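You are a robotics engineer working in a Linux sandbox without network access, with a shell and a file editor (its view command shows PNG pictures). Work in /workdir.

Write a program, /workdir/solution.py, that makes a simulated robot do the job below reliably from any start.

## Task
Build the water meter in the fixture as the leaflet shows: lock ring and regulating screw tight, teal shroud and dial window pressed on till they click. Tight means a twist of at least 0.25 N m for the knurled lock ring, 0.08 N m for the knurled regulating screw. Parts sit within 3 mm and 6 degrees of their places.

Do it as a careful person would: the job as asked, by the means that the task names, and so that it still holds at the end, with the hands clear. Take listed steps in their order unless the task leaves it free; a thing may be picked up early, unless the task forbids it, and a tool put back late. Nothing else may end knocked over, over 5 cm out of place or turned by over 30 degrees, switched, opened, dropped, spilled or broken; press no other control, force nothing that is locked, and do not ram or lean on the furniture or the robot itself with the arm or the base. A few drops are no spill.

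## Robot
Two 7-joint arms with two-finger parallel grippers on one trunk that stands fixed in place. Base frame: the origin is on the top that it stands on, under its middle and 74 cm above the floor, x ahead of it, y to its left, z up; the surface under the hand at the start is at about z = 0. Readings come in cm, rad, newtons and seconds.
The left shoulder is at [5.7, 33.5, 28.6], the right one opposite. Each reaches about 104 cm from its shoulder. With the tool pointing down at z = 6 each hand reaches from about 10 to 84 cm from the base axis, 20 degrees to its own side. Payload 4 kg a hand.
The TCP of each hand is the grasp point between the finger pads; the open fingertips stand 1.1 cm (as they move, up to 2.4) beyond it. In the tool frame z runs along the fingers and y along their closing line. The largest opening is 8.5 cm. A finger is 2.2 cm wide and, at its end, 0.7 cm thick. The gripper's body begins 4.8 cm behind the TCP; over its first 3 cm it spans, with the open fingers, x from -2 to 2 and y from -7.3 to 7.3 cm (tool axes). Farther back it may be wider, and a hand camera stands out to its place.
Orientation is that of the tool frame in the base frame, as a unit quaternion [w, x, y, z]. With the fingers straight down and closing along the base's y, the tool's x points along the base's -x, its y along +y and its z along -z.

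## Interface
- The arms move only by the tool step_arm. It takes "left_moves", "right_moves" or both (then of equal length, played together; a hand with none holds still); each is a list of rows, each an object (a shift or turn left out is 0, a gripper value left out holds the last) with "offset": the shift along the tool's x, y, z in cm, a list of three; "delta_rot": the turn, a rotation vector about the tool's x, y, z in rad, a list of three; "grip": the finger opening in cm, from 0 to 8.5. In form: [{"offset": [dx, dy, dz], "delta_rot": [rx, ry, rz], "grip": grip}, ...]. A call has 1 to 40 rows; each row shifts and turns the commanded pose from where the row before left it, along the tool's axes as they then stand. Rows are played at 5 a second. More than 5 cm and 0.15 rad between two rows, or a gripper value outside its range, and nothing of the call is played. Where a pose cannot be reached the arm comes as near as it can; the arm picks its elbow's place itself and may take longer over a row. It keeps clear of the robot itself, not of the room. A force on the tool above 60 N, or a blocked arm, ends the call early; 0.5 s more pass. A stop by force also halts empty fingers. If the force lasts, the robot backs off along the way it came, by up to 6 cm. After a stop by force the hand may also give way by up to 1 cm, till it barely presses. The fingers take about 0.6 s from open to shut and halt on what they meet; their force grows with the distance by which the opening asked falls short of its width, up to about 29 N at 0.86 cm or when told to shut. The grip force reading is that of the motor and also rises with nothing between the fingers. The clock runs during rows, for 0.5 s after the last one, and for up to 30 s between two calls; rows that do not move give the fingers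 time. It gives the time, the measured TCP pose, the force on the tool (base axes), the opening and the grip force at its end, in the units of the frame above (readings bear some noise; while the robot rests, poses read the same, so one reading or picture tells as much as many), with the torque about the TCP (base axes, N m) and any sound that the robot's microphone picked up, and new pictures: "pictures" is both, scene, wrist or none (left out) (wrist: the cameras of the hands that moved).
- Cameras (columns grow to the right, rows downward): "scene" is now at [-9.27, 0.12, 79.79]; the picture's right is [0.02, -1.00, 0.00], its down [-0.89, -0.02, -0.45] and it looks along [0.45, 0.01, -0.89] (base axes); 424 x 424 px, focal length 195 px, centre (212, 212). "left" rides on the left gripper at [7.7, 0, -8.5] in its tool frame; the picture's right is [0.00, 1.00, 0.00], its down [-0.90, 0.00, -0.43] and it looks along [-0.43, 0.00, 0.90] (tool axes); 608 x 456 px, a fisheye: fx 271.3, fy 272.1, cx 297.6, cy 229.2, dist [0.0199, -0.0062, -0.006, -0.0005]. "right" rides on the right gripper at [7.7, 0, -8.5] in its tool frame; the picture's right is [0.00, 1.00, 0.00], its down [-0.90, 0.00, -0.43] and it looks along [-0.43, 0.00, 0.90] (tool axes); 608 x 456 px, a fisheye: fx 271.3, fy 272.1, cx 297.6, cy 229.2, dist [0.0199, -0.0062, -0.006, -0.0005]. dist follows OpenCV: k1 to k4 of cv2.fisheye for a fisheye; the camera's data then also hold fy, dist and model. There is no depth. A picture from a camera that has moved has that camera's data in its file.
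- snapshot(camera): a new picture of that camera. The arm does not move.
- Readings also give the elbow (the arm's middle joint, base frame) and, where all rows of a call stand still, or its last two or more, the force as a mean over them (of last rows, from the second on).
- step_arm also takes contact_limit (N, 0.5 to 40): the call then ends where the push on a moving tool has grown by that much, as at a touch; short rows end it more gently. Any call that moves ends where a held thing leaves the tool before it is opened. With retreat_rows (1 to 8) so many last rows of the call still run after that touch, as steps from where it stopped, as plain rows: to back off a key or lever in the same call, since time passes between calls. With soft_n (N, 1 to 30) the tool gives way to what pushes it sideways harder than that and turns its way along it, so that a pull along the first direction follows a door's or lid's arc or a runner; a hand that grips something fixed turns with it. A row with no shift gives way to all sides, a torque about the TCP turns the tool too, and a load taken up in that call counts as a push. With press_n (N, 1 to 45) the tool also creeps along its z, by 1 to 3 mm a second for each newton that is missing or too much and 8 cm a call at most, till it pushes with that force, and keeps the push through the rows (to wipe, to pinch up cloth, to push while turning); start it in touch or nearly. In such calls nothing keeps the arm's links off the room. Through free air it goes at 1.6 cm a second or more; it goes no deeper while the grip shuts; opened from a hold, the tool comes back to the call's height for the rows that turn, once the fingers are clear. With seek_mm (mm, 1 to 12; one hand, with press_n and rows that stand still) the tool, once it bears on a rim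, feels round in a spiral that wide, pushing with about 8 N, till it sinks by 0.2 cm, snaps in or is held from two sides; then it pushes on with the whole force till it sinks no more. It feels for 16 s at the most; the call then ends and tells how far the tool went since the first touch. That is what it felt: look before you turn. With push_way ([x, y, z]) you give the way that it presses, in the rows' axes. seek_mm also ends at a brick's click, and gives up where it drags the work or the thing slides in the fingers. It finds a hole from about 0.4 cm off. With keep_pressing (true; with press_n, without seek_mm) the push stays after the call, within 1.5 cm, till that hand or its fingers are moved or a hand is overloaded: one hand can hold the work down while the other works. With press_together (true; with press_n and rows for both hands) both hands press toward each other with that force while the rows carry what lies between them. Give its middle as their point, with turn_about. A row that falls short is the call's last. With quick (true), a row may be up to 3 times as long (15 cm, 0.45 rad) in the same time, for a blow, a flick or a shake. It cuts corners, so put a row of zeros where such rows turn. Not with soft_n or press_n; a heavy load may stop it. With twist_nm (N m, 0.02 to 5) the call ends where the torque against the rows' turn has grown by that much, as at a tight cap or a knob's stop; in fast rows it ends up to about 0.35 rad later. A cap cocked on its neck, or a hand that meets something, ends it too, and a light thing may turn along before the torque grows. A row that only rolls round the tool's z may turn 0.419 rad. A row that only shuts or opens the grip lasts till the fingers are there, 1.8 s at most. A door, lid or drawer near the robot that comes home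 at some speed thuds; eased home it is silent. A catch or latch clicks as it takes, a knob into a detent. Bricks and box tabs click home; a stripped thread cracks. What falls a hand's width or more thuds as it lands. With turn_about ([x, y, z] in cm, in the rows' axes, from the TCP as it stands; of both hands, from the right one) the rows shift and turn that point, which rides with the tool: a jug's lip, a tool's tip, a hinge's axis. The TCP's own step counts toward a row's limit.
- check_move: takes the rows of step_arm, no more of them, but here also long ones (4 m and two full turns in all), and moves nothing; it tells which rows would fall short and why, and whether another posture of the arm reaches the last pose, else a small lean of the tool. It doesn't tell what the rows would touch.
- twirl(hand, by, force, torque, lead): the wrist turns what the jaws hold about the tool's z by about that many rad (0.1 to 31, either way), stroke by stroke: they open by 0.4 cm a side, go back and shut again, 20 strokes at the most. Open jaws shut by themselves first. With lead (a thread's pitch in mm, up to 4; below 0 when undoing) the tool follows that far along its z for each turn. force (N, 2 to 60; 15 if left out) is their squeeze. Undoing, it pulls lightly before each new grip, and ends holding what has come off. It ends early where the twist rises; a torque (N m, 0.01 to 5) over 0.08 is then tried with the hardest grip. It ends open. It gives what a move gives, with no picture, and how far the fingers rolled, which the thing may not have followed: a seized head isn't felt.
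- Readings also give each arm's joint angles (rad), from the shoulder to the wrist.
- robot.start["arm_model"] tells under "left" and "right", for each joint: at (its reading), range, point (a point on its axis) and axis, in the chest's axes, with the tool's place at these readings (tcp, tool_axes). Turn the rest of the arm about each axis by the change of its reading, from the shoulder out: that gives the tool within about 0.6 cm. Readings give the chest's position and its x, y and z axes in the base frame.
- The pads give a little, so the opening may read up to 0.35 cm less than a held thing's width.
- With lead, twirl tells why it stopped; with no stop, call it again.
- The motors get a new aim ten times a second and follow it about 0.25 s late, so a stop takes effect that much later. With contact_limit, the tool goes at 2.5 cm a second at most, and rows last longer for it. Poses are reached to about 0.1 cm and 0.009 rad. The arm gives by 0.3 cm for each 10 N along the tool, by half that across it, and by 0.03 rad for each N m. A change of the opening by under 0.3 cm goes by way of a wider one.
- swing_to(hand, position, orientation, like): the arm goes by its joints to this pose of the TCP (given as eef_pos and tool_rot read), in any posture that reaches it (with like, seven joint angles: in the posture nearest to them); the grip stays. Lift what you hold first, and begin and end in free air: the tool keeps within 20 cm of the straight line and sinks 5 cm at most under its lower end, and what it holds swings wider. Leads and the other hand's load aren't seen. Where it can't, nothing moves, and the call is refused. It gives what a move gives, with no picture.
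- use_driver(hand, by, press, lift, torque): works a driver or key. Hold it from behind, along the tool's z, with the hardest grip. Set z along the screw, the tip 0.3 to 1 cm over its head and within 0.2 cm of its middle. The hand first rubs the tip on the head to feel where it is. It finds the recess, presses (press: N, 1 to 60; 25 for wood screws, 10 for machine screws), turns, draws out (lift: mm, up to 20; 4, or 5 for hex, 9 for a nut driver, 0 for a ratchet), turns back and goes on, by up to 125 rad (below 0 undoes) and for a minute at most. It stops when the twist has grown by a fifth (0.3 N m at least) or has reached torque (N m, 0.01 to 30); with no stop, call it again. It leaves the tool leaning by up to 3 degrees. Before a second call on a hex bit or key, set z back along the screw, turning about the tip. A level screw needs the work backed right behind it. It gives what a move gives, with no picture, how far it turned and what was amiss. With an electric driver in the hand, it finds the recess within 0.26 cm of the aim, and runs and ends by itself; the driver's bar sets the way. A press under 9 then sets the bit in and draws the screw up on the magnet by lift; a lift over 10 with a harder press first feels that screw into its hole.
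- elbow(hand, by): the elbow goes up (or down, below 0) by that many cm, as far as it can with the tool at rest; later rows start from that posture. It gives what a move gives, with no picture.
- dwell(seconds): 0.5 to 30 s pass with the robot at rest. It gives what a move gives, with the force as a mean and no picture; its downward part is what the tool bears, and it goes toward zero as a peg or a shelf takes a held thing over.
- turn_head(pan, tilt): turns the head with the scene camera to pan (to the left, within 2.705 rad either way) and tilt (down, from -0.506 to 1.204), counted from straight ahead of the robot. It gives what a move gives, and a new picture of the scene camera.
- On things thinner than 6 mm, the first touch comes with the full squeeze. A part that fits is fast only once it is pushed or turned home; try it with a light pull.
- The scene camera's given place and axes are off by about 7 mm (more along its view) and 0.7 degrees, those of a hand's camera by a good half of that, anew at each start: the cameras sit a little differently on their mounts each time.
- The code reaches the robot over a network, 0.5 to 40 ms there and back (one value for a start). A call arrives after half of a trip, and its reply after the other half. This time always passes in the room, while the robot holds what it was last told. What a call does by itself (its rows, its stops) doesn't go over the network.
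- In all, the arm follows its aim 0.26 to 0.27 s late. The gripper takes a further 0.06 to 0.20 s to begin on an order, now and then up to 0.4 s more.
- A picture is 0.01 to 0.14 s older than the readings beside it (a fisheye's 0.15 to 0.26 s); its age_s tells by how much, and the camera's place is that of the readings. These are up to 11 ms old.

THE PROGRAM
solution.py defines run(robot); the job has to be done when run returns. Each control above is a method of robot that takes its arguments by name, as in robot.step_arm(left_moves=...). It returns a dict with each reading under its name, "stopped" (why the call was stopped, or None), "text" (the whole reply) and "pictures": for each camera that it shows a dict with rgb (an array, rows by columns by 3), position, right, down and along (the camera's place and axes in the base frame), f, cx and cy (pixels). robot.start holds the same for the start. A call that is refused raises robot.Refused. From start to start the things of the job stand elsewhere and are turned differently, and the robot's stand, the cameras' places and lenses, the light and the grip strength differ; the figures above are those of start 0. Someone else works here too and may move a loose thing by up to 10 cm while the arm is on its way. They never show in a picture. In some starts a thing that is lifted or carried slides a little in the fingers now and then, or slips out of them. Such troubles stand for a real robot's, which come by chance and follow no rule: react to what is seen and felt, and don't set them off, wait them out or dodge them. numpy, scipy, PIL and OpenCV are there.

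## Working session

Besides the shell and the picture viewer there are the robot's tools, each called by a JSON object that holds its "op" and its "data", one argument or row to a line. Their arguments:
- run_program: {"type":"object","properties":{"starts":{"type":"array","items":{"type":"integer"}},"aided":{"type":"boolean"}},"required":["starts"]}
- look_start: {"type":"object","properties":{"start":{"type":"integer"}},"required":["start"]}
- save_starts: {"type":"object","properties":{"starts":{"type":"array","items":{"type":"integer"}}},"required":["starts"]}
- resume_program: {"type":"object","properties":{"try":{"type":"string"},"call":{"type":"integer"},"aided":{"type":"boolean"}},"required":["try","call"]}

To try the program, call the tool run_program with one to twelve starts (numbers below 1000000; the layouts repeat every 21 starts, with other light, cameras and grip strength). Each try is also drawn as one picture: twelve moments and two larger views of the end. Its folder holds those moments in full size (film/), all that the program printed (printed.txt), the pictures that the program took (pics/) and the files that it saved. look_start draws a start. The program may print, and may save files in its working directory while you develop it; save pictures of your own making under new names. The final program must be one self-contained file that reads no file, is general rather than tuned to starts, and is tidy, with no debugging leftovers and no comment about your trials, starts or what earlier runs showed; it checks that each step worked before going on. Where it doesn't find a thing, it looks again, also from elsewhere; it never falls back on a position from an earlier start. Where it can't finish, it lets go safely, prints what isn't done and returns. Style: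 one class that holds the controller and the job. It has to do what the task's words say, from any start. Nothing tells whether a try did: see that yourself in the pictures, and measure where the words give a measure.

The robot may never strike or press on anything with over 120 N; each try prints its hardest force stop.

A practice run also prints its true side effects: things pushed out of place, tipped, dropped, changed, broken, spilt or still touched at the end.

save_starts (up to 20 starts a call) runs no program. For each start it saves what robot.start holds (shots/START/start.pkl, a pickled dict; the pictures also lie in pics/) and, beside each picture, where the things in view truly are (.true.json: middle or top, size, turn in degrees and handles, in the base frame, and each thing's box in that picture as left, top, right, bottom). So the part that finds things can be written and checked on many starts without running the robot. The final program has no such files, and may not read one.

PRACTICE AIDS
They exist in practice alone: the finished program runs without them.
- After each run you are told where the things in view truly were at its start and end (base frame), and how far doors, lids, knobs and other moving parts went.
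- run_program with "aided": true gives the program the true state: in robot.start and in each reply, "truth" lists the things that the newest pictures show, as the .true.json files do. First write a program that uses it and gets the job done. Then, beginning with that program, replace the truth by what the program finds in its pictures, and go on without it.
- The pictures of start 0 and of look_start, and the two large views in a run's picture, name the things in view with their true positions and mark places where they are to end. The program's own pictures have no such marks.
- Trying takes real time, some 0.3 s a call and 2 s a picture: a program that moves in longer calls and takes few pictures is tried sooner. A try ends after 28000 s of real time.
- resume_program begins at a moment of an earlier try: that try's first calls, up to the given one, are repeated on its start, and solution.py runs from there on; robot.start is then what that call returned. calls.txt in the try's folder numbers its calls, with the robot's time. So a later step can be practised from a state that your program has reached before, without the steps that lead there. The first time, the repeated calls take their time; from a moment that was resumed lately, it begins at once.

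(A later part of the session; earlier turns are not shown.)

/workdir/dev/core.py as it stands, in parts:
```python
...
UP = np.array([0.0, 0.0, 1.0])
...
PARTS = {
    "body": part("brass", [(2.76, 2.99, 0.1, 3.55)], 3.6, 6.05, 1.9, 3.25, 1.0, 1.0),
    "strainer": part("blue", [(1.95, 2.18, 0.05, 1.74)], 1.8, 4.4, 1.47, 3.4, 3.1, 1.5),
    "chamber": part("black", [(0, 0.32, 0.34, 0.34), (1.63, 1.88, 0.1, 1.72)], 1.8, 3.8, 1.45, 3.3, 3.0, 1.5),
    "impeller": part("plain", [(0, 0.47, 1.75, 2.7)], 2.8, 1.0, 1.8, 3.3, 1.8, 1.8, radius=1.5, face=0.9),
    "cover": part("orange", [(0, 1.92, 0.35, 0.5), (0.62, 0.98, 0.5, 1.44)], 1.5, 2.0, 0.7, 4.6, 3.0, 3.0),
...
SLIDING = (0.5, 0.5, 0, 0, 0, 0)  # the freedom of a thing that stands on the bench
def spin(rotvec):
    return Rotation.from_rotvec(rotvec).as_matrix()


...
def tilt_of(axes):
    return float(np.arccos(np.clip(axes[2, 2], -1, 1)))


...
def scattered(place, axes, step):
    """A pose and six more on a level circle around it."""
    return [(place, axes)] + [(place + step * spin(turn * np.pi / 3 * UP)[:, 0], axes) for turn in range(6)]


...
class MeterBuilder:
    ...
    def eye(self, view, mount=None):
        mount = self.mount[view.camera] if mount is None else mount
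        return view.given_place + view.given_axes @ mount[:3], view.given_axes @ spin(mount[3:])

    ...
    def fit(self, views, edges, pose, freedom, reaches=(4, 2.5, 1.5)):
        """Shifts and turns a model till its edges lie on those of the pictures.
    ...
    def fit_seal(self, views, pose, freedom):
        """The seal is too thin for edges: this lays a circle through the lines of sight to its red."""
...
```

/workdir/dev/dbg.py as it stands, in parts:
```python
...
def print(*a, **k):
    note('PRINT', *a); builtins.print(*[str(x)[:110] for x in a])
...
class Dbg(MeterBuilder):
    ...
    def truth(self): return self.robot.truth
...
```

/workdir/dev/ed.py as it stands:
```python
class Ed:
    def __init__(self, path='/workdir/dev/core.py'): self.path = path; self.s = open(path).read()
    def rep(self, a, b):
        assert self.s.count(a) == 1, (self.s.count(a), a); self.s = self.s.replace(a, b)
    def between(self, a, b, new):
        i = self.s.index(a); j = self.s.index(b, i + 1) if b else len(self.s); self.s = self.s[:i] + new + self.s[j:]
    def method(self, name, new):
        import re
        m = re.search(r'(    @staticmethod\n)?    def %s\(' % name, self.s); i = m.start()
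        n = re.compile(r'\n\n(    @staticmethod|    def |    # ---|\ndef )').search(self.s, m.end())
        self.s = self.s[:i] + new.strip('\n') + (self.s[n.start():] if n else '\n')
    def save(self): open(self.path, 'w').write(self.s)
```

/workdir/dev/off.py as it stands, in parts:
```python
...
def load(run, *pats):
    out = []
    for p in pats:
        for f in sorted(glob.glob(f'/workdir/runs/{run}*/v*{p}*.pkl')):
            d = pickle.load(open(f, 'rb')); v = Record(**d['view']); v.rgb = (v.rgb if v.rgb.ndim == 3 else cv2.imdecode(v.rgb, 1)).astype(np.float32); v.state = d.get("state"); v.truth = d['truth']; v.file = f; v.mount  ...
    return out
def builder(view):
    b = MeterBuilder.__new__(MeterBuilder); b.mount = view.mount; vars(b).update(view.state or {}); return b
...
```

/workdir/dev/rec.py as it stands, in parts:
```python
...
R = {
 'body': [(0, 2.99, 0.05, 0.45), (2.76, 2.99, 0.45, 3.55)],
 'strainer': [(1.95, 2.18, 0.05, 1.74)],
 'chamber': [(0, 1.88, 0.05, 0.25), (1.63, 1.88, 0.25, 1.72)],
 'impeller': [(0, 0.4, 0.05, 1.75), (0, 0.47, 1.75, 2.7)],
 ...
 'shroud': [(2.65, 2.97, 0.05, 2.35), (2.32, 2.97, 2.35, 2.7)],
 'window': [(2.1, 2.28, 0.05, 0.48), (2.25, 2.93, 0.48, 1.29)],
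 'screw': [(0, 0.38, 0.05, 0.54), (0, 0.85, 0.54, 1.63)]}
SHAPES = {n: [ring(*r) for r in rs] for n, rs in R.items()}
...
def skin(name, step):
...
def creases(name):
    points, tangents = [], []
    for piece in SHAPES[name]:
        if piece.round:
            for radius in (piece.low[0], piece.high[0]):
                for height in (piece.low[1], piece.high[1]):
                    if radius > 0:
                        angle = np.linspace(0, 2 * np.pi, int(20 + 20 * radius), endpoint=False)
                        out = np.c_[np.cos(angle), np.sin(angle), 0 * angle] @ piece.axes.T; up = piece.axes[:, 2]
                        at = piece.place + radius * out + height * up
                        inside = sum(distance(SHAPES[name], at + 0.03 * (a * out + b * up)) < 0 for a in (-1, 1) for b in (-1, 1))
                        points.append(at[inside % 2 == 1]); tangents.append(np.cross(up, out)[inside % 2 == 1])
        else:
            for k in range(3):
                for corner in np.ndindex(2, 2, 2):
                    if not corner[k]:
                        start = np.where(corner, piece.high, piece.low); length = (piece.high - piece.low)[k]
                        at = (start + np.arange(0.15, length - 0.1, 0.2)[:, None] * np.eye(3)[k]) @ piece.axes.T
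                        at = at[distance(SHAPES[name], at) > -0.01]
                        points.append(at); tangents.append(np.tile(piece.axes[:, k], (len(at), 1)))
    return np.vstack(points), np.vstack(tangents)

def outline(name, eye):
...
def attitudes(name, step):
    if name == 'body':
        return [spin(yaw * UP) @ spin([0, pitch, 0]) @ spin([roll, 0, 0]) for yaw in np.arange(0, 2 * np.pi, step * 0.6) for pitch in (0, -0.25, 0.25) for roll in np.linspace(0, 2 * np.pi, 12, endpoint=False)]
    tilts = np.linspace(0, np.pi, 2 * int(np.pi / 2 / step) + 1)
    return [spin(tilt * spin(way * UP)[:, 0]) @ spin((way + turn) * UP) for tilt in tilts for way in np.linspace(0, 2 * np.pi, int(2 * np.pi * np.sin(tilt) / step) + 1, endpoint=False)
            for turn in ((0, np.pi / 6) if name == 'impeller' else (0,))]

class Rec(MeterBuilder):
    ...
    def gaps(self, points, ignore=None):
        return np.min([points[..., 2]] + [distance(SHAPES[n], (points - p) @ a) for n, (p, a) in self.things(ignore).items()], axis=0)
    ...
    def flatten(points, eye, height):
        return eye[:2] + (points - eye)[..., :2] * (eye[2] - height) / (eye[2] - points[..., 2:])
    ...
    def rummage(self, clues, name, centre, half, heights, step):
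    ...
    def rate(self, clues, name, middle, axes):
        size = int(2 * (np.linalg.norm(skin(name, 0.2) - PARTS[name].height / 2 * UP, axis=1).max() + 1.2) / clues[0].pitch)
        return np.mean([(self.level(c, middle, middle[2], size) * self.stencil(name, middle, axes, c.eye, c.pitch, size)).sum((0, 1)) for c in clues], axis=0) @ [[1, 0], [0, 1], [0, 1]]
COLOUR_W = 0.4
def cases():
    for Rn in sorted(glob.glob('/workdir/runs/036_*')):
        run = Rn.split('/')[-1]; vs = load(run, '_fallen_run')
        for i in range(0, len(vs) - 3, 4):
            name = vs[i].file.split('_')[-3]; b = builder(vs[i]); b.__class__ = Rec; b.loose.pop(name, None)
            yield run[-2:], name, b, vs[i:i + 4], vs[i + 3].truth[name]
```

View /tmp/a.png

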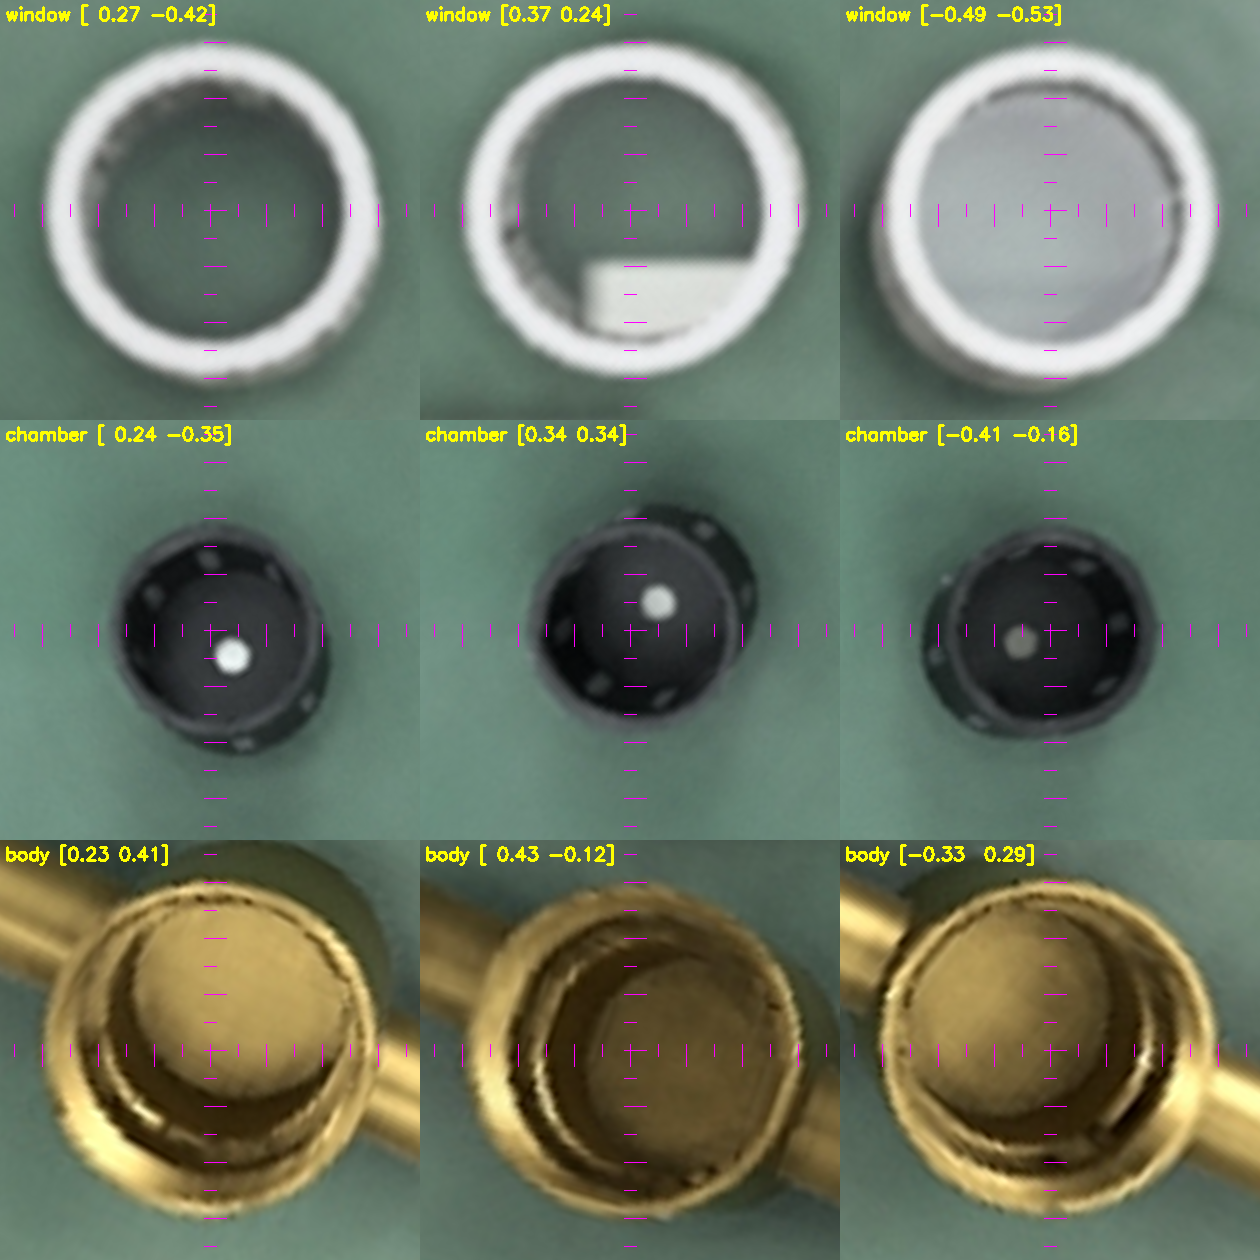

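```bash
cd /workdir/dev; python - <<'E'
from ed import Ed
e=Ed('/workdir/dev/rec.py')
e.rep("[(0, 2.99, 0.05, 0.45), (2.76, 2.99, 0.45, 3.55)]","[(0, 2.99, 0.1, 0.5), (2.27, 2.99, 0.5, 2.4), (2.76, 2.99, 2.4, 3.55)]")
e.rep("[(0, 1.88, 0.05, 0.25), (1.63, 1.88, 0.25, 1.72)]","[(0, 1.88, 0.1, 0.28), (0, 0.32, 0.28, 0.34), (1.63, 1.88, 0.28, 1.72)]")
e.rep("[(2.1, 2.28, 0.05, 0.48), (2.25, 2.93, 0.48, 1.29)]","[(2.24, 2.28, 0.05, 0.48), (2.38, 2.93, 0.48, 1.29)]")
e.save()
E
cat > u2.py <<'E'
from rec import *
import time
out={**pickle.load(open('/tmp/u1_0.pkl','rb')),**pickle.load(open('/tmp/u1_1.pkl','rb'))}; allr={}
for k,(run,name,b,vs,t) in enumerate(cases()):
    if k%2!=int(sys.argv[1]): continue
    t0=time.time(); c=np.array(t['centre']); found=out[run,name]; H=PARTS[name].height
    pitch=0.2 if name=='body' else 0.06 if name in('screw','impeller') else 0.1
    clues=[b.clues(v,name,found[0][1],130*pitch,pitch) for v in vs[1:]]
    res=[]
    guesses=[(m,a) for s,m,a in found[:12]]+[(m+dz*A[:,2],A) for s,m,a in found[:2] for A in (a,a@np.diag([1,-1,-1.])) for dz in (-.6,-.3,0,.3,.6)]
    for m,A in guesses:
        (p,ax),share=b.fit(vs[1:],lambda e:outline(name,e),(m-H/2*A[:,2],A),(.3,.3,.3,.2,.2,.2),(4,2.5,1.5))
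        mid=p+H/2*ax[:,2]; gap=b.gaps(skin(name,0.2)@ax.T+p,name).min()
        n=np.mean([len(outline(name,(b.eye(v)[0]-p)@ax)[0]) for v in vs[1:]])
        res.append((share,*b.rate(clues,name,mid,ax),gap,n,np.linalg.norm(mid-c),np.degrees(tilt_of(ax))))
    allr[run,name,t['tilt']]=np.array(res)
pickle.dump(allr,open(f'/tmp/u2_{sys.argv[1]}.pkl','wb'))
E
cat > u3.py <<'E'
import pickle,numpy as np
A={**pickle.load(open('/tmp/u2_0.pkl','rb')),**pickle.load(open('/tmp/u2_1.pkl','rb'))}
def ev(f,show=False):
    bad=0; margins=[]
    for (run,name,tilt),r in sorted(A.items(),key=lambda k:k[0][1]):
        sh,col,ed,gap,n,err,tl=r.T; s=f(sh,col,ed,gap,n)
        d=abs(tl-tilt)
        if name in('seal','shield','strainer'): d=np.minimum(d,abs(180-tl-tilt))
        good=(d<9)&(err<0.35); i=s.argmax(); m=(s[good].max() if good.any() else 0)/max(s[d>25].max() if (d>25).any() else 0,1e-6); margins.append(m); bad+=not good[i]
        if show and (m<1.25 or not good[i]):
            j=np.where(good,s,-9).argmax(); k=np.where(d>25,s,-9).argmax()
            print(run,name,tilt,'OK' if good[i] else 'BAD %s'%r[i].round(2),round(m,2),'\n   good',r[j].round(2),'\n   rival',r[k].round(2))
    return bad,np.sort(margins)[:8].round(2)
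pl=lambda g:np.exp(-(np.maximum(abs(g)-0.15,0)/0.3)**2)*.8+.2
np.set_printoptions(suppress=True,linewidth=200)
for nm,f in dict(share=lambda sh,c,e,g,n:sh*pl(g), sup=lambda sh,c,e,g,n:(sh-.3)*n*pl(g), supr=lambda sh,c,e,g,n:(sh-.3)*n*(c+e)*pl(g), sq=lambda sh,c,e,g,n:(sh-.3)*n**.5*(c+e)*pl(g),
   sq2=lambda sh,c,e,g,n:sh*n**.5*(c+e)*pl(g), e=lambda sh,c,e,g,n:sh*n*(c+e)**2*pl(g),e2=lambda sh,c,e,g,n:sh*n**.7*(c+e)**2*pl(g)).items(): print(nm,*ev(f))
ev(lambda sh,c,e,g,n:sh*n**.7*(c+e)**2*pl(g),True)
E
export OMP_NUM_THREADS=1 OPENBLAS_NUM_THREADS=1; (timeout 550 python u2.py 0 &  timeout 550 python u2.py 1; wait); python u3.py
```

```text
share 4 [0.75 0.81 0.94 1.17 1.21 1.22 1.22 1.23]
sup 2 [0.87 1.24 1.3  1.33 1.33 1.36 1.39 1.45]
supr 2 [0.7  1.11 1.19 1.28 1.38 1.64 1.77 1.93]
sq 3 [0.51 0.85 1.2  1.36 1.38 1.48 1.5  1.59]
sq2 2 [0.84 0.98 1.01 1.05 1.21 1.27 1.37 1.44]
e 3 [0.81 0.9  0.94 1.09 1.19 1.25 1.26 1.48]
e2 3 [0.77 0.85 0.94 1.02 1.14 1.25 1.41 1.5 ]
46 body 22 BAD [  0.6    0.52   0.59  -0.22 289.67   0.19 153.36] 0.77 
   good [  0.43   0.42   0.47  -0.03 552.67   0.33  14.16] 
   rival [  0.6    0.52   0.59  -0.22 289.67   0.19 153.36]
55 body 0 OK 1.02 
   good [  0.62   0.57   0.55  -0.01 558.33   0.1    0.12] 
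   rival [  0.76   0.58   0.67  -0.03 285.67   0.07 179.85]
56 window 0 BAD [  0.45   0.35   0.83   0.21 439.     0.29 177.34] 0.85 
   good [  0.51   0.37   0.69   0.02 376.33   0.06   0.66] 
   rival [  0.45   0.35   0.83   0.21 439.     0.29 177.34]
22 window 5 BAD [  0.48   0.17   0.84   0.04 438.33   0.26 175.51] 0.94 
   good [  0.58   0.16   0.77  -0.14 384.67   0.16   3.16] 
   rival [  0.48   0.17   0.84   0.04 438.33   0.26 175.51]
48 window 5 OK 1.14 
   good [  0.59   0.13   0.59   0.02 383.     0.06   4.43] 
   rival [  0.4    0.12   0.66   0.06 443.33   0.54 163.76]
55 window 34 OK 1.25 
   good [  0.66   0.04   0.63   0.01 380.33   0.04  33.84] 
   rival [  0.54   0.04   0.59   0.01 439.33   0.43 146.29]
```

```bash
cd /workdir/dev; python - <<'E'
from ed import Ed
e=Ed('/workdir/dev/rec.py')
e.rep("np.arange(0, 2 * np.pi, step * 0.6) for pitch in (0, -0.25, 0.25) for roll in np.linspace(0, 2 * np.pi, 12, endpoint=False)]","np.arange(0, np.pi, step * 0.6) for pitch in ((0, -0.2, 0.2) if step < 0.4 else (0,)) for roll in np.radians((0, -20, 20, -50, 50, -90, 90, 180))]")
e.save()
E
cat > u4.py <<'E'
from rec import *
import time
for k,(run,name,b,vs,t) in enumerate(cases()):
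    if k%2!=int(sys.argv[1]): continue
    t0=time.time(); c=np.array(t['centre']); start,stop=b.trail; mid=(start+2*stop)/3; mid[2]=1.5
    pitch=0.25 if name=='body' else 0.12 if name in('screw','impeller') else 0.15
    clues=[b.clues(vs[0],name,mid,30,pitch)]; res=[]
    for dx in (-12,0,12):
        for dy in (-12,0,12):
            centre=mid+(dx,dy,0); near=np.linalg.norm((centre-b.meter)[:2])<14
            f=b.rummage(clues,name,centre,8.5,np.arange(0.3,(max(b.tower,3)+2.5) if near else 3.5,0.7),0.5)
            res+=f[:3]
    res.sort(key=lambda e:-e[0]); eye=clues[0].eye; picks=[]
    for s,m,a in res:
        q=b.flatten(m,eye,c[2])
        if all(np.linalg.norm(q-p[1])>2.5 for p in picks): picks.append((s,q,m))
    print(run,name.ljust(9),'true',t['tilt'],'z',c[2],'off %.0f'%np.linalg.norm((c-mid)[:2]),*['| %.2f %s'%(s,'HIT dz %.1f'%(m[2]-c[2]) if np.linalg.norm(q-c[:2])<1.5 else ((m-b.fixture[0])@b.fixture[1]).round()) for s,q,m in picks[:3]],'%.1fs'%(time.time()-t0),flush=True)
E
export OMP_NUM_THREADS=1 OPENBLAS_NUM_THREADS=1; (timeout 570 python u4.py 0 > /tmp/o0 2>&1 &  timeout 570 python u4.py 1 > /tmp/o1 2>&1; wait); sort -k2,2 /tmp/o0 /tmp/o1 | sed 's/  */ /g'
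```

```text
46 body true 22 z 3.3 off 10 | 0.84 HIT dz -0.2 | 0.26 [-23. 7. 2.] | 0.24 [-7. -5. 3.] 8.6s
55 body true 0 z 1.8 off 5 | 1.10 HIT dz 0.6 | 0.52 [3. 2. 5.] | 0.42 [ 7. 11. 2.] 8.8s
46 chamber true 0 z 0.9 off 6 | 1.35 HIT dz 0.1 | 0.99 [ 9. -8. 2.] | 0.86 [-5. -2. 5.] 1.7s
22 cover true 0 z 0.7 off 4 | 1.43 HIT dz 1.0 | 0.87 [-1. 1. 9.] | 0.68 [-9. -0. 2.] 2.2s
44 cover true 15 z 5.9 off 6 | 1.23 HIT dz 0.7 | 1.00 [14. -3. 3.] | 0.62 [ 6. 12. 3.] 2.1s
51 cover true 15 z 3.9 off 4 | 1.21 HIT dz 1.3 | 0.66 [7. 1. 2.] | 0.65 [-8. 3. 1.] 2.0s
56 cover true 0 z 0.7 off 5 | 1.45 HIT dz 1.0 | 0.94 [-0. 0. 7.] | 0.61 [12. 13. 3.] 2.1s
57 cover true 25 z 1.3 off 1 | 1.32 HIT dz -0.3 | 0.97 [-0. 0. 6.] | 0.73 [10. 12. 7.] 2.4s
22 impeller true 0 z 1.4 off 19 | 0.58 [-4. -2. 4.] | 0.57 [2. 3. 7.] | 0.54 HIT dz 1.7 5.1s
44 impeller true 117 z 1.0 off 16 | 0.61 HIT dz 2.1 | 0.61 [-5. -2. 5.] | 0.57 [-4. 1. 2.] 5.2s
46 impeller true 117 z 1.0 off 11 | 0.68 HIT dz 1.4 | 0.53 [-2. 9. 2.] | 0.52 [2. 2. 5.] 5.0s
48 impeller true 0 z 1.4 off 5 | 0.78 HIT dz 1.0 | 0.62 [-5. -2. 5.] | 0.60 [-5. 1. 4.] 4.5s
51 impeller true 0 z 1.4 off 5 | 0.77 HIT dz 1.7 | 0.66 [-5. -2. 6.] | 0.58 [-5. 1. 5.] 5.0s
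55 impeller true 121 z 2.1 off 2 | 0.56 [-4. 3. 5.] | 0.50 [-25. 8. 1.] | 0.45 [-13. -1. 5.] 4.7s
56 impeller true 0 z 1.4 off 4 | 0.68 HIT dz 1.0 | 0.65 [-3. 1. 1.] | 0.56 [-2. -3. 2.] 4.9s
57 impeller true 0 z 1.4 off 3 | 0.65 [-5. -2. 6.] | 0.64 HIT dz 0.3 | 0.58 [-5. 1. 6.] 5.0s
22 lock true 0 z 5.5 off 13 | 0.89 HIT dz -0.3 | 0.79 [21. 14. 3.] | 0.75 [26. -3. 1.] 2.1s
48 lock true 7 z 1.3 off 1 | 1.33 HIT dz -0.3 | 1.04 [ 0. -8. 1.] | 0.77 [15. 10. 2.] 2.2s
51 lock true 0 z 1.1 off 0 | 1.51 HIT dz -0.1 | 0.91 [17. 13. 1.] | 0.81 [-1. 0. 2.] 2.1s
55 lock true 180 z 2.1 off 12 | 1.17 HIT dz -1.1 | 0.95 [ 9. 12. 1.] | 0.77 [16. -3. 2.] 1.9s
56 lock true 180 z 1.1 off 9 | 1.38 HIT dz -0.1 | 0.95 [10. 9. 1.] | 0.84 [-1. 0. 2.] 2.0s
44 plate true 15 z 4.6 off 5 | 0.80 [22. -3. 0.] | 0.78 HIT dz -1.5 | 0.74 [16. 5. 3.] 2.1s
46 plate true 180 z 0.7 off 8 | 1.42 HIT dz 0.3 | 0.77 [ 19. -12. 0.] | 0.69 [16. 4. 3.] 2.0s
48 plate true 13 z 1.2 off 4 | 1.31 HIT dz -0.9 | 0.94 [ 1. -7. 6.] | 0.76 [16. 4. 2.] 2.1s
51 plate true 15 z 1.3 off 2 | 1.32 HIT dz -0.3 | 0.79 [23. -2. 0.] | 0.72 [ 6. 10. 5.] 2.1s
56 plate true 0 z 0.7 off 4 | 1.32 HIT dz -0.4 | 0.78 [24. -4. 1.] | 0.74 [17. -2. 2.] 2.0s
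57 plate true 15 z 4.6 off 6 | 0.84 [20. -4. 0.] | 0.79 HIT dz -0.1 | 0.71 [4. 4. 2.] 2.0s
22 register true 5 z 9.2 off 4 | 0.86 HIT dz -0.5 | 0.84 [16. -2. 2.] | 0.63 [-6. 3. 3.] 2.0s
44 register true 180 z 1.6 off 19 | 1.12 [15. 5. 3.] | 1.05 HIT dz 1.5 | 0.70 [-1. 0. 2.] 1.8s
46 register true 0 z 2.6 off 2 | 1.01 [14. 10. 3.] | 0.96 HIT dz -0.9 | 0.90 [-4. -3. 2.] 1.6s
48 register true 5 z 5.0 off 4 | 1.02 [17. 20. 3.] | 1.01 HIT dz -1.2 | 0.81 [14. 10. 3.] 1.6s
55 register true 180 z 1.6 off 9 | 1.24 HIT dz 0.1 | 0.91 [16. -3. 2.] | 0.80 [0. 0. 4.] 1.8s
56 register true 90 z 2.5 off 35 | 1.19 [10. 9. 3.] | 1.02 [-0. -0. 2.] | 0.83 [20. -7. 2.] 1.7s
57 register true 180 z 1.6 off 12 | 0.98 HIT dz 0.1 | 0.96 [ 0. -1. 2.] | 0.94 [18. 15. 3.] 1.8s
22 screw true 44 z 2.6 off 8 | 0.95 HIT dz 0.5 | 0.76 [-7. -0. 1.] | 0.74 [ 4. -2. 2.] 1.5s
44 screw true 180 z 0.9 off 10 | 1.38 HIT dz 0.1 | 0.72 [10. -9. 1.] | 0.69 [ 19. -12. 2.] 1.6s
46 screw true 180 z 0.9 off 5 | 1.39 HIT dz 0.1 | 0.79 [-6. 14. 1.] | 0.77 [-4. -2. 4.] 1.4s
48 screw true 68 z 2.7 off 7 | 1.03 HIT dz 0.4 | 0.79 [-7. -0. 1.] | 0.72 [-14. 13. 1.] 1.4s
51 screw true 0 z 5.0 off 13 | 0.73 HIT dz -4.0 | 0.72 [-9. 7. 1.] | 0.69 [ 13. -10. 1.] 1.4s
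55 screw true 90 z 1.9 off 3 | 1.17 HIT dz -0.2 | 0.67 [ 4. -2. 1.] | 0.67 [ 9. -8. 1.] 1.4s
56 screw true 180 z 0.9 off 6 | 1.34 HIT dz 0.1 | 0.72 [25. 13. 3.] | 0.69 [8. 0. 7.] 1.6s
57 screw true 180 z 0.9 off 2 | 1.40 HIT dz 0.1 | 0.80 [-5. 15. 1.] | 0.75 [25. 13. 3.] 1.5s
44 seal true 0 z 0.2 off 2 | 1.26 HIT dz 0.1 | 0.87 [ 6. 12. 4.] | 0.71 [-10. 1. 2.] 1.1s
48 seal true 57 z 3.2 off 10 | 1.02 [-1. -7. 4.] | 0.82 [-3. 3. 3.] | 0.82 HIT dz 6.2 1.2s
51 seal true 8 z 1.0 off 2 | 1.10 HIT dz -0.7 | 0.85 [ 5. 12. 3.] | 0.77 [ 2. -1. 0.] 1.1s
56 seal true 20 z 1.0 off 3 | 0.93 HIT dz 0.7 | 0.93 [-10. 2. 2.] | 0.80 [ 1. -0. 0.] 1.1s
57 seal true 0 z 0.2 off 2 | 1.31 HIT dz 0.1 | 0.83 [1. 3. 3.] | 0.83 [ 3. -1. 0.] 1.1s
44 shield true 0 z 0.5 off 5 | 1.39 HIT dz 0.5 | 0.92 [-1. 4. 2.] | 0.83 [ -4. -19. 8.] 1.1s
46 shield true 0 z 0.5 off 6 | 1.41 HIT dz 0.5 | 0.87 [-6. -3. 7.] | 0.85 [9. 1. 3.] 1.1s
48 shield true 90 z 2.0 off 9 | 0.91 HIT dz 1.8 | 0.87 [9. 0. 2.] | 0.82 [4. 4. 2.] 1.1s
51 shield true 9 z 4.1 off 7 | 1.19 HIT dz -0.3 | 0.84 [ -4. -20. 7.] | 0.83 [-2. 3. 4.] 1.2s
55 shield true 39 z 2.7 off 4 | 0.86 [0. 4. 6.] | 0.79 [-7. 11. 2.] | 0.78 [7. 4. 3.] 1.1s
57 shield true 0 z 4.2 off 6 | 1.19 HIT dz 1.0 | 0.85 [2. 4. 2.] | 0.83 [-2. 4. 2.] 1.3s
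22 shroud true 4 z 1.6 off 7 | 1.42 HIT dz 0.1 | 0.76 [21. 15. 2.] | 0.70 [ 5. -3. 3.] 2.3s
44 shroud true 0 z 1.4 off 6 | 1.47 HIT dz -0.4 | 0.87 [16. 6. 1.] | 0.81 [ 21. -14. 1.] 2.1s
46 shroud true 176 z 2.6 off 13 | 1.11 HIT dz -0.9 | 0.78 [16. 12. 1.] | 0.70 [8. 1. 4.] 1.9s
51 shroud true 10 z 1.9 off 5 | 1.33 HIT dz -0.9 | 0.76 [16. 13. 1.] | 0.73 [-5. -3. 3.] 2.1s
57 shroud true 40 z 3.0 off 2 | 1.12 HIT dz -0.6 | 0.76 [19. 15. 1.] | 0.68 [-3. 3. 5.] 2.2s
55 strainer true 180 z 0.9 off 9 | 1.16 HIT dz 0.1 | 0.89 [13. -2. 7.] | 0.76 [-24. 8. 2.] 1.3s
22 window true 5 z 7.1 off 9 | 0.95 HIT dz 0.2 | 0.87 [ 9. 10. 2.] | 0.86 [16. -2. 2.] 2.2s
48 window true 5 z 7.2 off 11 | 0.86 [14. 10. 4.] | 0.70 [2. 3. 3.] | 0.64 [17. -2. 2.] 2.1s
55 window true 34 z 2.8 off 5 | 0.87 [16. -3. 3.] | 0.74 [-2. 5. 4.] | 0.69 [ 8. -9. 2.] 2.0s
56 window true 0 z 0.7 off 4 | 1.32 HIT dz 1.0 | 0.85 [22. 6. 2.] | 0.79 [2. 3. 4.] 2.1s
```

```bash
cd /workdir/dev; cp core.py core_v3.py; cat > u5.py <<'E'
from rec import *
import collections, time
SHAPES['cup']=SHAPES['body'][:3]
class New(Rec):
    def fit_round(self, views, name, poses, freedom, around=()):
        if name == "seal": return self.fit_seal(views, poses[0], freedom[:5])
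        if name == 'impeller':
            poses = [(place, axes @ spin(turn * np.pi / 12 * UP)) for place, axes in poses for turn in range(4)]
            freedom = (*freedom[:5], 0.2)
        return max((self.fit(views, lambda eye: outline('cup' if name=='body' else name, eye), pose, freedom) for pose in poses), key=lambda e: e[1])
res=collections.defaultdict(list)
for run in ['035_start45','035_start46','035_start50','035_start53','035_start56','035_start57','035_start58','035_start22'][int(sys.argv[1])::2]:
    for v in load(run,'_pick'):
        name=v.file.split('_')[-2]
        if name=='seal': continue
        b=builder(v); pose=b.loose[name]
        b.__class__=Rec; o=b.fit_round([v],name,scattered(*pose,0.15),SLIDING); b.__class__=New; n=b.fit_round([v],name,scattered(*pose,0.15),SLIDING)
        res['pick',name].append((*((n[0][0]-o[0][0])@v.tool[1])[:2],o[1],n[1]))
    for v in load(run,'_approach'):
        name=v.file.split('_')[-2]; t=v.truth[name]
        if name=='seal' or t['tilt']>1: continue
        b=builder(v); p=np.r_[t['centre'][:2],t['foot_top_z'][0]]+(0.2,-0.15,0)
        g=[guess for step in (0.3,) for guess in scattered(p, np.eye(3), step)]
        b.__class__=Rec; o=b.fit_round([v],name,g,SLIDING); b.__class__=New; n=b.fit_round([v],name,g,SLIDING)
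        res['appr',name].append((*((n[0][0]-o[0][0])@v.tool[1])[:2],o[1],n[1]))
pickle.dump(dict(res),open(f'/tmp/u5_{sys.argv[1]}.pkl','wb'))
E
export OMP_NUM_THREADS=1 OPENBLAS_NUM_THREADS=1; (timeout 570 python u5.py 0 &  timeout 570 python u5.py 1; wait); python - <<'E'
import pickle,numpy as np
np.set_printoptions(precision=3,suppress=True)
a,b=[pickle.load(open(f'/tmp/u5_{i}.pkl','rb')) for i in (0,1)]
for k in sorted(a):
    r=np.array(a[k]+b.get(k,[])); print(k,len(r),'mean d',r[:,:2].mean(0),'max',abs(r[:,:2]).max(0),'share old',r[:,2].min().round(2),r[:,2].mean().round(2),'new',r[:,3].min().round(2),r[:,3].mean().round(2))
E
```

```text
('appr', 'body') 8 mean d [-0.008 -0.002] max [0.021 0.024] share old 0.61 0.77 new 0.51 0.6
('appr', 'chamber') 10 mean d [ 0.008 -0.005] max [0.015 0.027] share old 0.58 0.71 new 0.59 0.72
('appr', 'cover') 9 mean d [0.    0.001] max [0.002 0.013] share old 0.58 0.7 new 0.55 0.66
('appr', 'impeller') 10 mean d [ 0.004 -0.   ] max [0.017 0.009] share old 0.73 0.83 new 0.68 0.78
('appr', 'lock') 12 mean d [0.007 0.002] max [0.015 0.006] share old 0.74 0.79 new 0.71 0.77
('appr', 'plate') 9 mean d [-0.002  0.001] max [0.005 0.004] share old 0.63 0.75 new 0.61 0.71
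('appr', 'register') 8 mean d [-0.001  0.   ] max [0.002 0.004] share old 0.77 0.84 new 0.8 0.83
('appr', 'screw') 11 mean d [-0.001 -0.001] max [0.007 0.028] share old 0.6 0.71 new 0.57 0.68
('appr', 'shield') 10 mean d [0.002 0.001] max [0.004 0.004] share old 0.78 0.84 new 0.65 0.77
('appr', 'shroud') 9 mean d [0.001 0.003] max [0.009 0.011] share old 0.69 0.75 new 0.59 0.66
('appr', 'strainer') 8 mean d [-0.    -0.001] max [0.003 0.004] share old 0.8 0.88 new 0.76 0.83
('appr', 'window') 9 mean d [-0.002  0.001] max [0.008 0.003] share old 0.89 0.93 new 0.48 0.59
('pick', 'body') 8 mean d [-0.008  0.004] max [0.024 0.043] share old 0.54 0.67 new 0.48 0.55
('pick', 'chamber') 8 mean d [-0.    -0.007] max [0.01  0.051] share old 0.53 0.63 new 0.51 0.6
('pick', 'cover') 9 mean d [0.003 0.001] max [0.012 0.008] share old 0.57 0.63 new 0.54 0.59
('pick', 'impeller') 10 mean d [0.012 0.008] max [0.029 0.075] share old 0.71 0.86 new 0.65 0.75
('pick', 'lock') 11 mean d [0.009 0.003] max [0.017 0.017] share old 0.54 0.7 new 0.59 0.71
('pick', 'plate') 9 mean d [-0.006 -0.002] max [0.018 0.02 ] share old 0.61 0.72 new 0.59 0.72
('pick', 'register') 8 mean d [-0.    -0.001] max [0.002 0.007] share old 0.74 0.8 new 0.75 0.8
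('pick', 'screw') 11 mean d [0.002 0.021] max [0.021 0.104] share old 0.58 0.74 new 0.59 0.73
('pick', 'shield') 10 mean d [-0.004  0.   ] max [0.012 0.006] share old 0.64 0.77 new 0.58 0.67
('pick', 'shroud') 9 mean d [-0.016 -0.001] max [0.045 0.014] share old 0.48 0.62 new 0.51 0.64
('pick', 'strainer') 8 mean d [ 0.004 -0.002] max [0.011 0.016] share old 0.58 0.68 new 0.52 0.68
('pick', 'window') 9 mean d [ 0.    -0.003] max [0.005 0.013] share old 0.73 0.81 new 0.42 0.49
```

```bash
cd /workdir/dev; sed -i 's/(2.24, 2.28, 0.05, 0.48)/(2.26, 2.28, 0.05, 0.48)/; s/points.append(at\[inside % 2 == 1\]); tangents.append(np.cross(up, out)\[inside % 2 == 1\])/keep = (inside == 1) | (inside == 3) \& CONCAVE; points.append(at[keep]); tangents.append(np.cross(up, out)[keep])/' rec.py; sed -i 's/^COLOUR_W = 0.4/COLOUR_W = 0.4\nimport os; CONCAVE = bool(int(os.environ.get("CONCAVE", 1)))/' rec.py
sed -i "s/res\['pick',name\].append((\*((n\[0\]\[0\]-o\[0\]\[0\])@v.tool\[1\])\[:2\]/res['pick',name].append((((o[0][0]-v.tool[0])@v.tool[1])[1],((n[0][0]-v.tool[0])@v.tool[1])[1]/" u5.py
export OMP_NUM_THREADS=1 OPENBLAS_NUM_THREADS=1 CONCAVE=0; (timeout 570 python u5.py 0 &  timeout 570 python u5.py 1; wait); python - <<'E'
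import pickle,numpy as np
np.set_printoptions(precision=3,suppress=True)
a,b=[pickle.load(open(f'/tmp/u5_{i}.pkl','rb')) for i in (0,1)]
for k in sorted(a):
    r=np.array(a[k]+b.get(k,[])); print(k,len(r),'std',r[:,:2].std(0),'max',abs(r[:,:2]).max(0),'share old',r[:,2].min().round(2),r[:,2].mean().round(2),'new',r[:,3].min().round(2),r[:,3].mean().round(2))
E
(timeout 550 python u2.py 0 &  timeout 550 python u2.py 1; wait); sed -i 's/^ev(lambda.*/ev(lambda sh,c,e,g,n:(sh-.3)*n*pl(g),True)/' u3.py; python u3.py
```

```text
('appr', 'body') 8 std [0.008 0.013] max [0.022 0.03 ] share old 0.61 0.77 new 0.56 0.69
('appr', 'chamber') 10 std [0.005 0.007] max [0.017 0.018] share old 0.58 0.71 new 0.64 0.73
('appr', 'cover') 9 std [0.005 0.006] max [0.015 0.012] share old 0.58 0.7 new 0.55 0.66
('appr', 'impeller') 10 std [0.005 0.004] max [0.017 0.009] share old 0.73 0.83 new 0.68 0.78
('appr', 'lock') 12 std [0.004 0.002] max [0.015 0.006] share old 0.74 0.79 new 0.71 0.77
('appr', 'plate') 9 std [0.013 0.015] max [0.045 0.038] share old 0.63 0.75 new 0.63 0.72
('appr', 'register') 8 std [0.    0.003] max [0.002 0.004] share old 0.77 0.84 new 0.8 0.83
('appr', 'screw') 11 std [0.003 0.01 ] max [0.007 0.028] share old 0.6 0.71 new 0.57 0.68
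('appr', 'shield') 10 std [0.002 0.002] max [0.004 0.004] share old 0.78 0.84 new 0.65 0.77
('appr', 'shroud') 9 std [0.006 0.004] max [0.009 0.011] share old 0.69 0.75 new 0.59 0.66
('appr', 'strainer') 8 std [0.002 0.002] max [0.003 0.004] share old 0.8 0.88 new 0.76 0.83
('appr', 'window') 9 std [0.002 0.002] max [0.006 0.005] share old 0.89 0.93 new 0.77 0.86
('pick', 'body') 8 std [0.016 0.021] max [0.031 0.039] share old 0.54 0.67 new 0.55 0.65
('pick', 'chamber') 8 std [0.022 0.018] max [0.052 0.033] share old 0.53 0.63 new 0.53 0.63
('pick', 'cover') 9 std [0.012 0.013] max [0.025 0.022] share old 0.57 0.63 new 0.57 0.63
('pick', 'impeller') 10 std [0.019 0.015] max [0.055 0.043] share old 0.71 0.86 new 0.68 0.77
('pick', 'lock') 11 std [0.009 0.007] max [0.022 0.014] share old 0.54 0.7 new 0.59 0.71
('pick', 'plate') 9 std [0.019 0.021] max [0.035 0.047] share old 0.61 0.72 new 0.59 0.71
('pick', 'register') 8 std [0.015 0.015] max [0.032 0.03 ] share old 0.74 0.8 new 0.75 0.8
('pick', 'screw') 11 std [0.044 0.045] max [0.072 0.074] share old 0.58 0.74 new 0.59 0.73
('pick', 'shield') 10 std [0.007 0.008] max [0.016 0.022] share old 0.64 0.77 new 0.58 0.67
('pick', 'shroud') 9 std [0.015 0.013] max [0.03  0.031] share old 0.48 0.62 new 0.51 0.64
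('pick', 'strainer') 8 std [0.017 0.015] max [0.025 0.024] share old 0.58 0.68 new 0.52 0.68
('pick', 'window') 9 std [0.011 0.01 ] max [0.025 0.025] share old 0.73 0.81 new 0.67 0.73
share 4 [0.73 0.83 0.94 1.01 1.01 1.17 1.23 1.23]
sup 2 [0.68 1.01 1.01 1.11 1.18 1.18 1.2  1.23]
supr 4 [0.55 1.   1.   1.05 1.32 1.34 1.43 1.44]
sq 4 [0.43 0.81 1.   1.   1.25 1.42 1.43 1.48]
sq2 5 [0.76 0.94 1.   1.   1.21 1.27 1.3  1.32]
e 3 [0.78 0.98 0.99 1.06 1.08 1.26 1.35 1.4 ]
e2 4 [0.68 0.91 0.98 0.99 1.23 1.39 1.39 1.45]
46 body 22 BAD [  0.6    0.52   0.59  -0.22 286.     0.19 153.34] 0.68 
   good [  0.42   0.42   0.48  -0.04 464.33   0.34  14.43] 
   rival [  0.6    0.52   0.59  -0.22 286.     0.19 153.34]
55 body 0 OK 1.2 
   good [  0.63   0.56   0.53  -0.05 474.67   0.13   0.29] 
   rival [  0.76   0.58   0.68  -0.03 281.67   0.07 179.86]
51 impeller 0 BAD [  0.55   0.37   0.46  -0.17 164.67   0.12   9.58] 1.83 
   good [  0.52   0.33   0.48  -0.21 165.67   0.24   4.44] 
   rival [  0.41   0.2    0.16  -0.05 180.67   0.15 175.38]
22 register 5 OK 1.18 
   good [  0.69   0.14   0.72  -0.16 108.33   0.09  11.23] 
   rival [  0.51   0.15   0.62   0.17 169.     0.67 167.03]
46 register 0 OK 1.18 
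   good [  0.78   0.14   0.8   -0.08 106.     0.1    0.99] 
   rival [  0.57   0.15   0.64   0.24 172.     0.69 177.91]
48 register 5 OK 1.11 
   good [  0.83   0.21   0.83  -0.03 107.33   0.03   4.11] 
   rival [  0.6    0.21   0.66   0.13 172.     0.77 177.69]
22 screw 44 OK 1.23 
   good [ 0.77  0.17  0.68 -0.11 72.67  0.13 39.15] 
   rival [  0.61   0.17   0.49  -0.12  91.     0.4  138.14]
22 window 5 OK 1.01 
   good [  0.8    0.17   0.85  -0.15 220.33   0.17   4.8 ] 
   rival [  0.79   0.18   0.85   0.07 222.67   0.3  175.29]
55 window 34 OK 1.01 
   good [  0.88   0.04   0.76  -0.02 220.67   0.06  34.21] 
   rival [  0.88   0.04   0.77  -0.01 221.     0.42 145.79]
```

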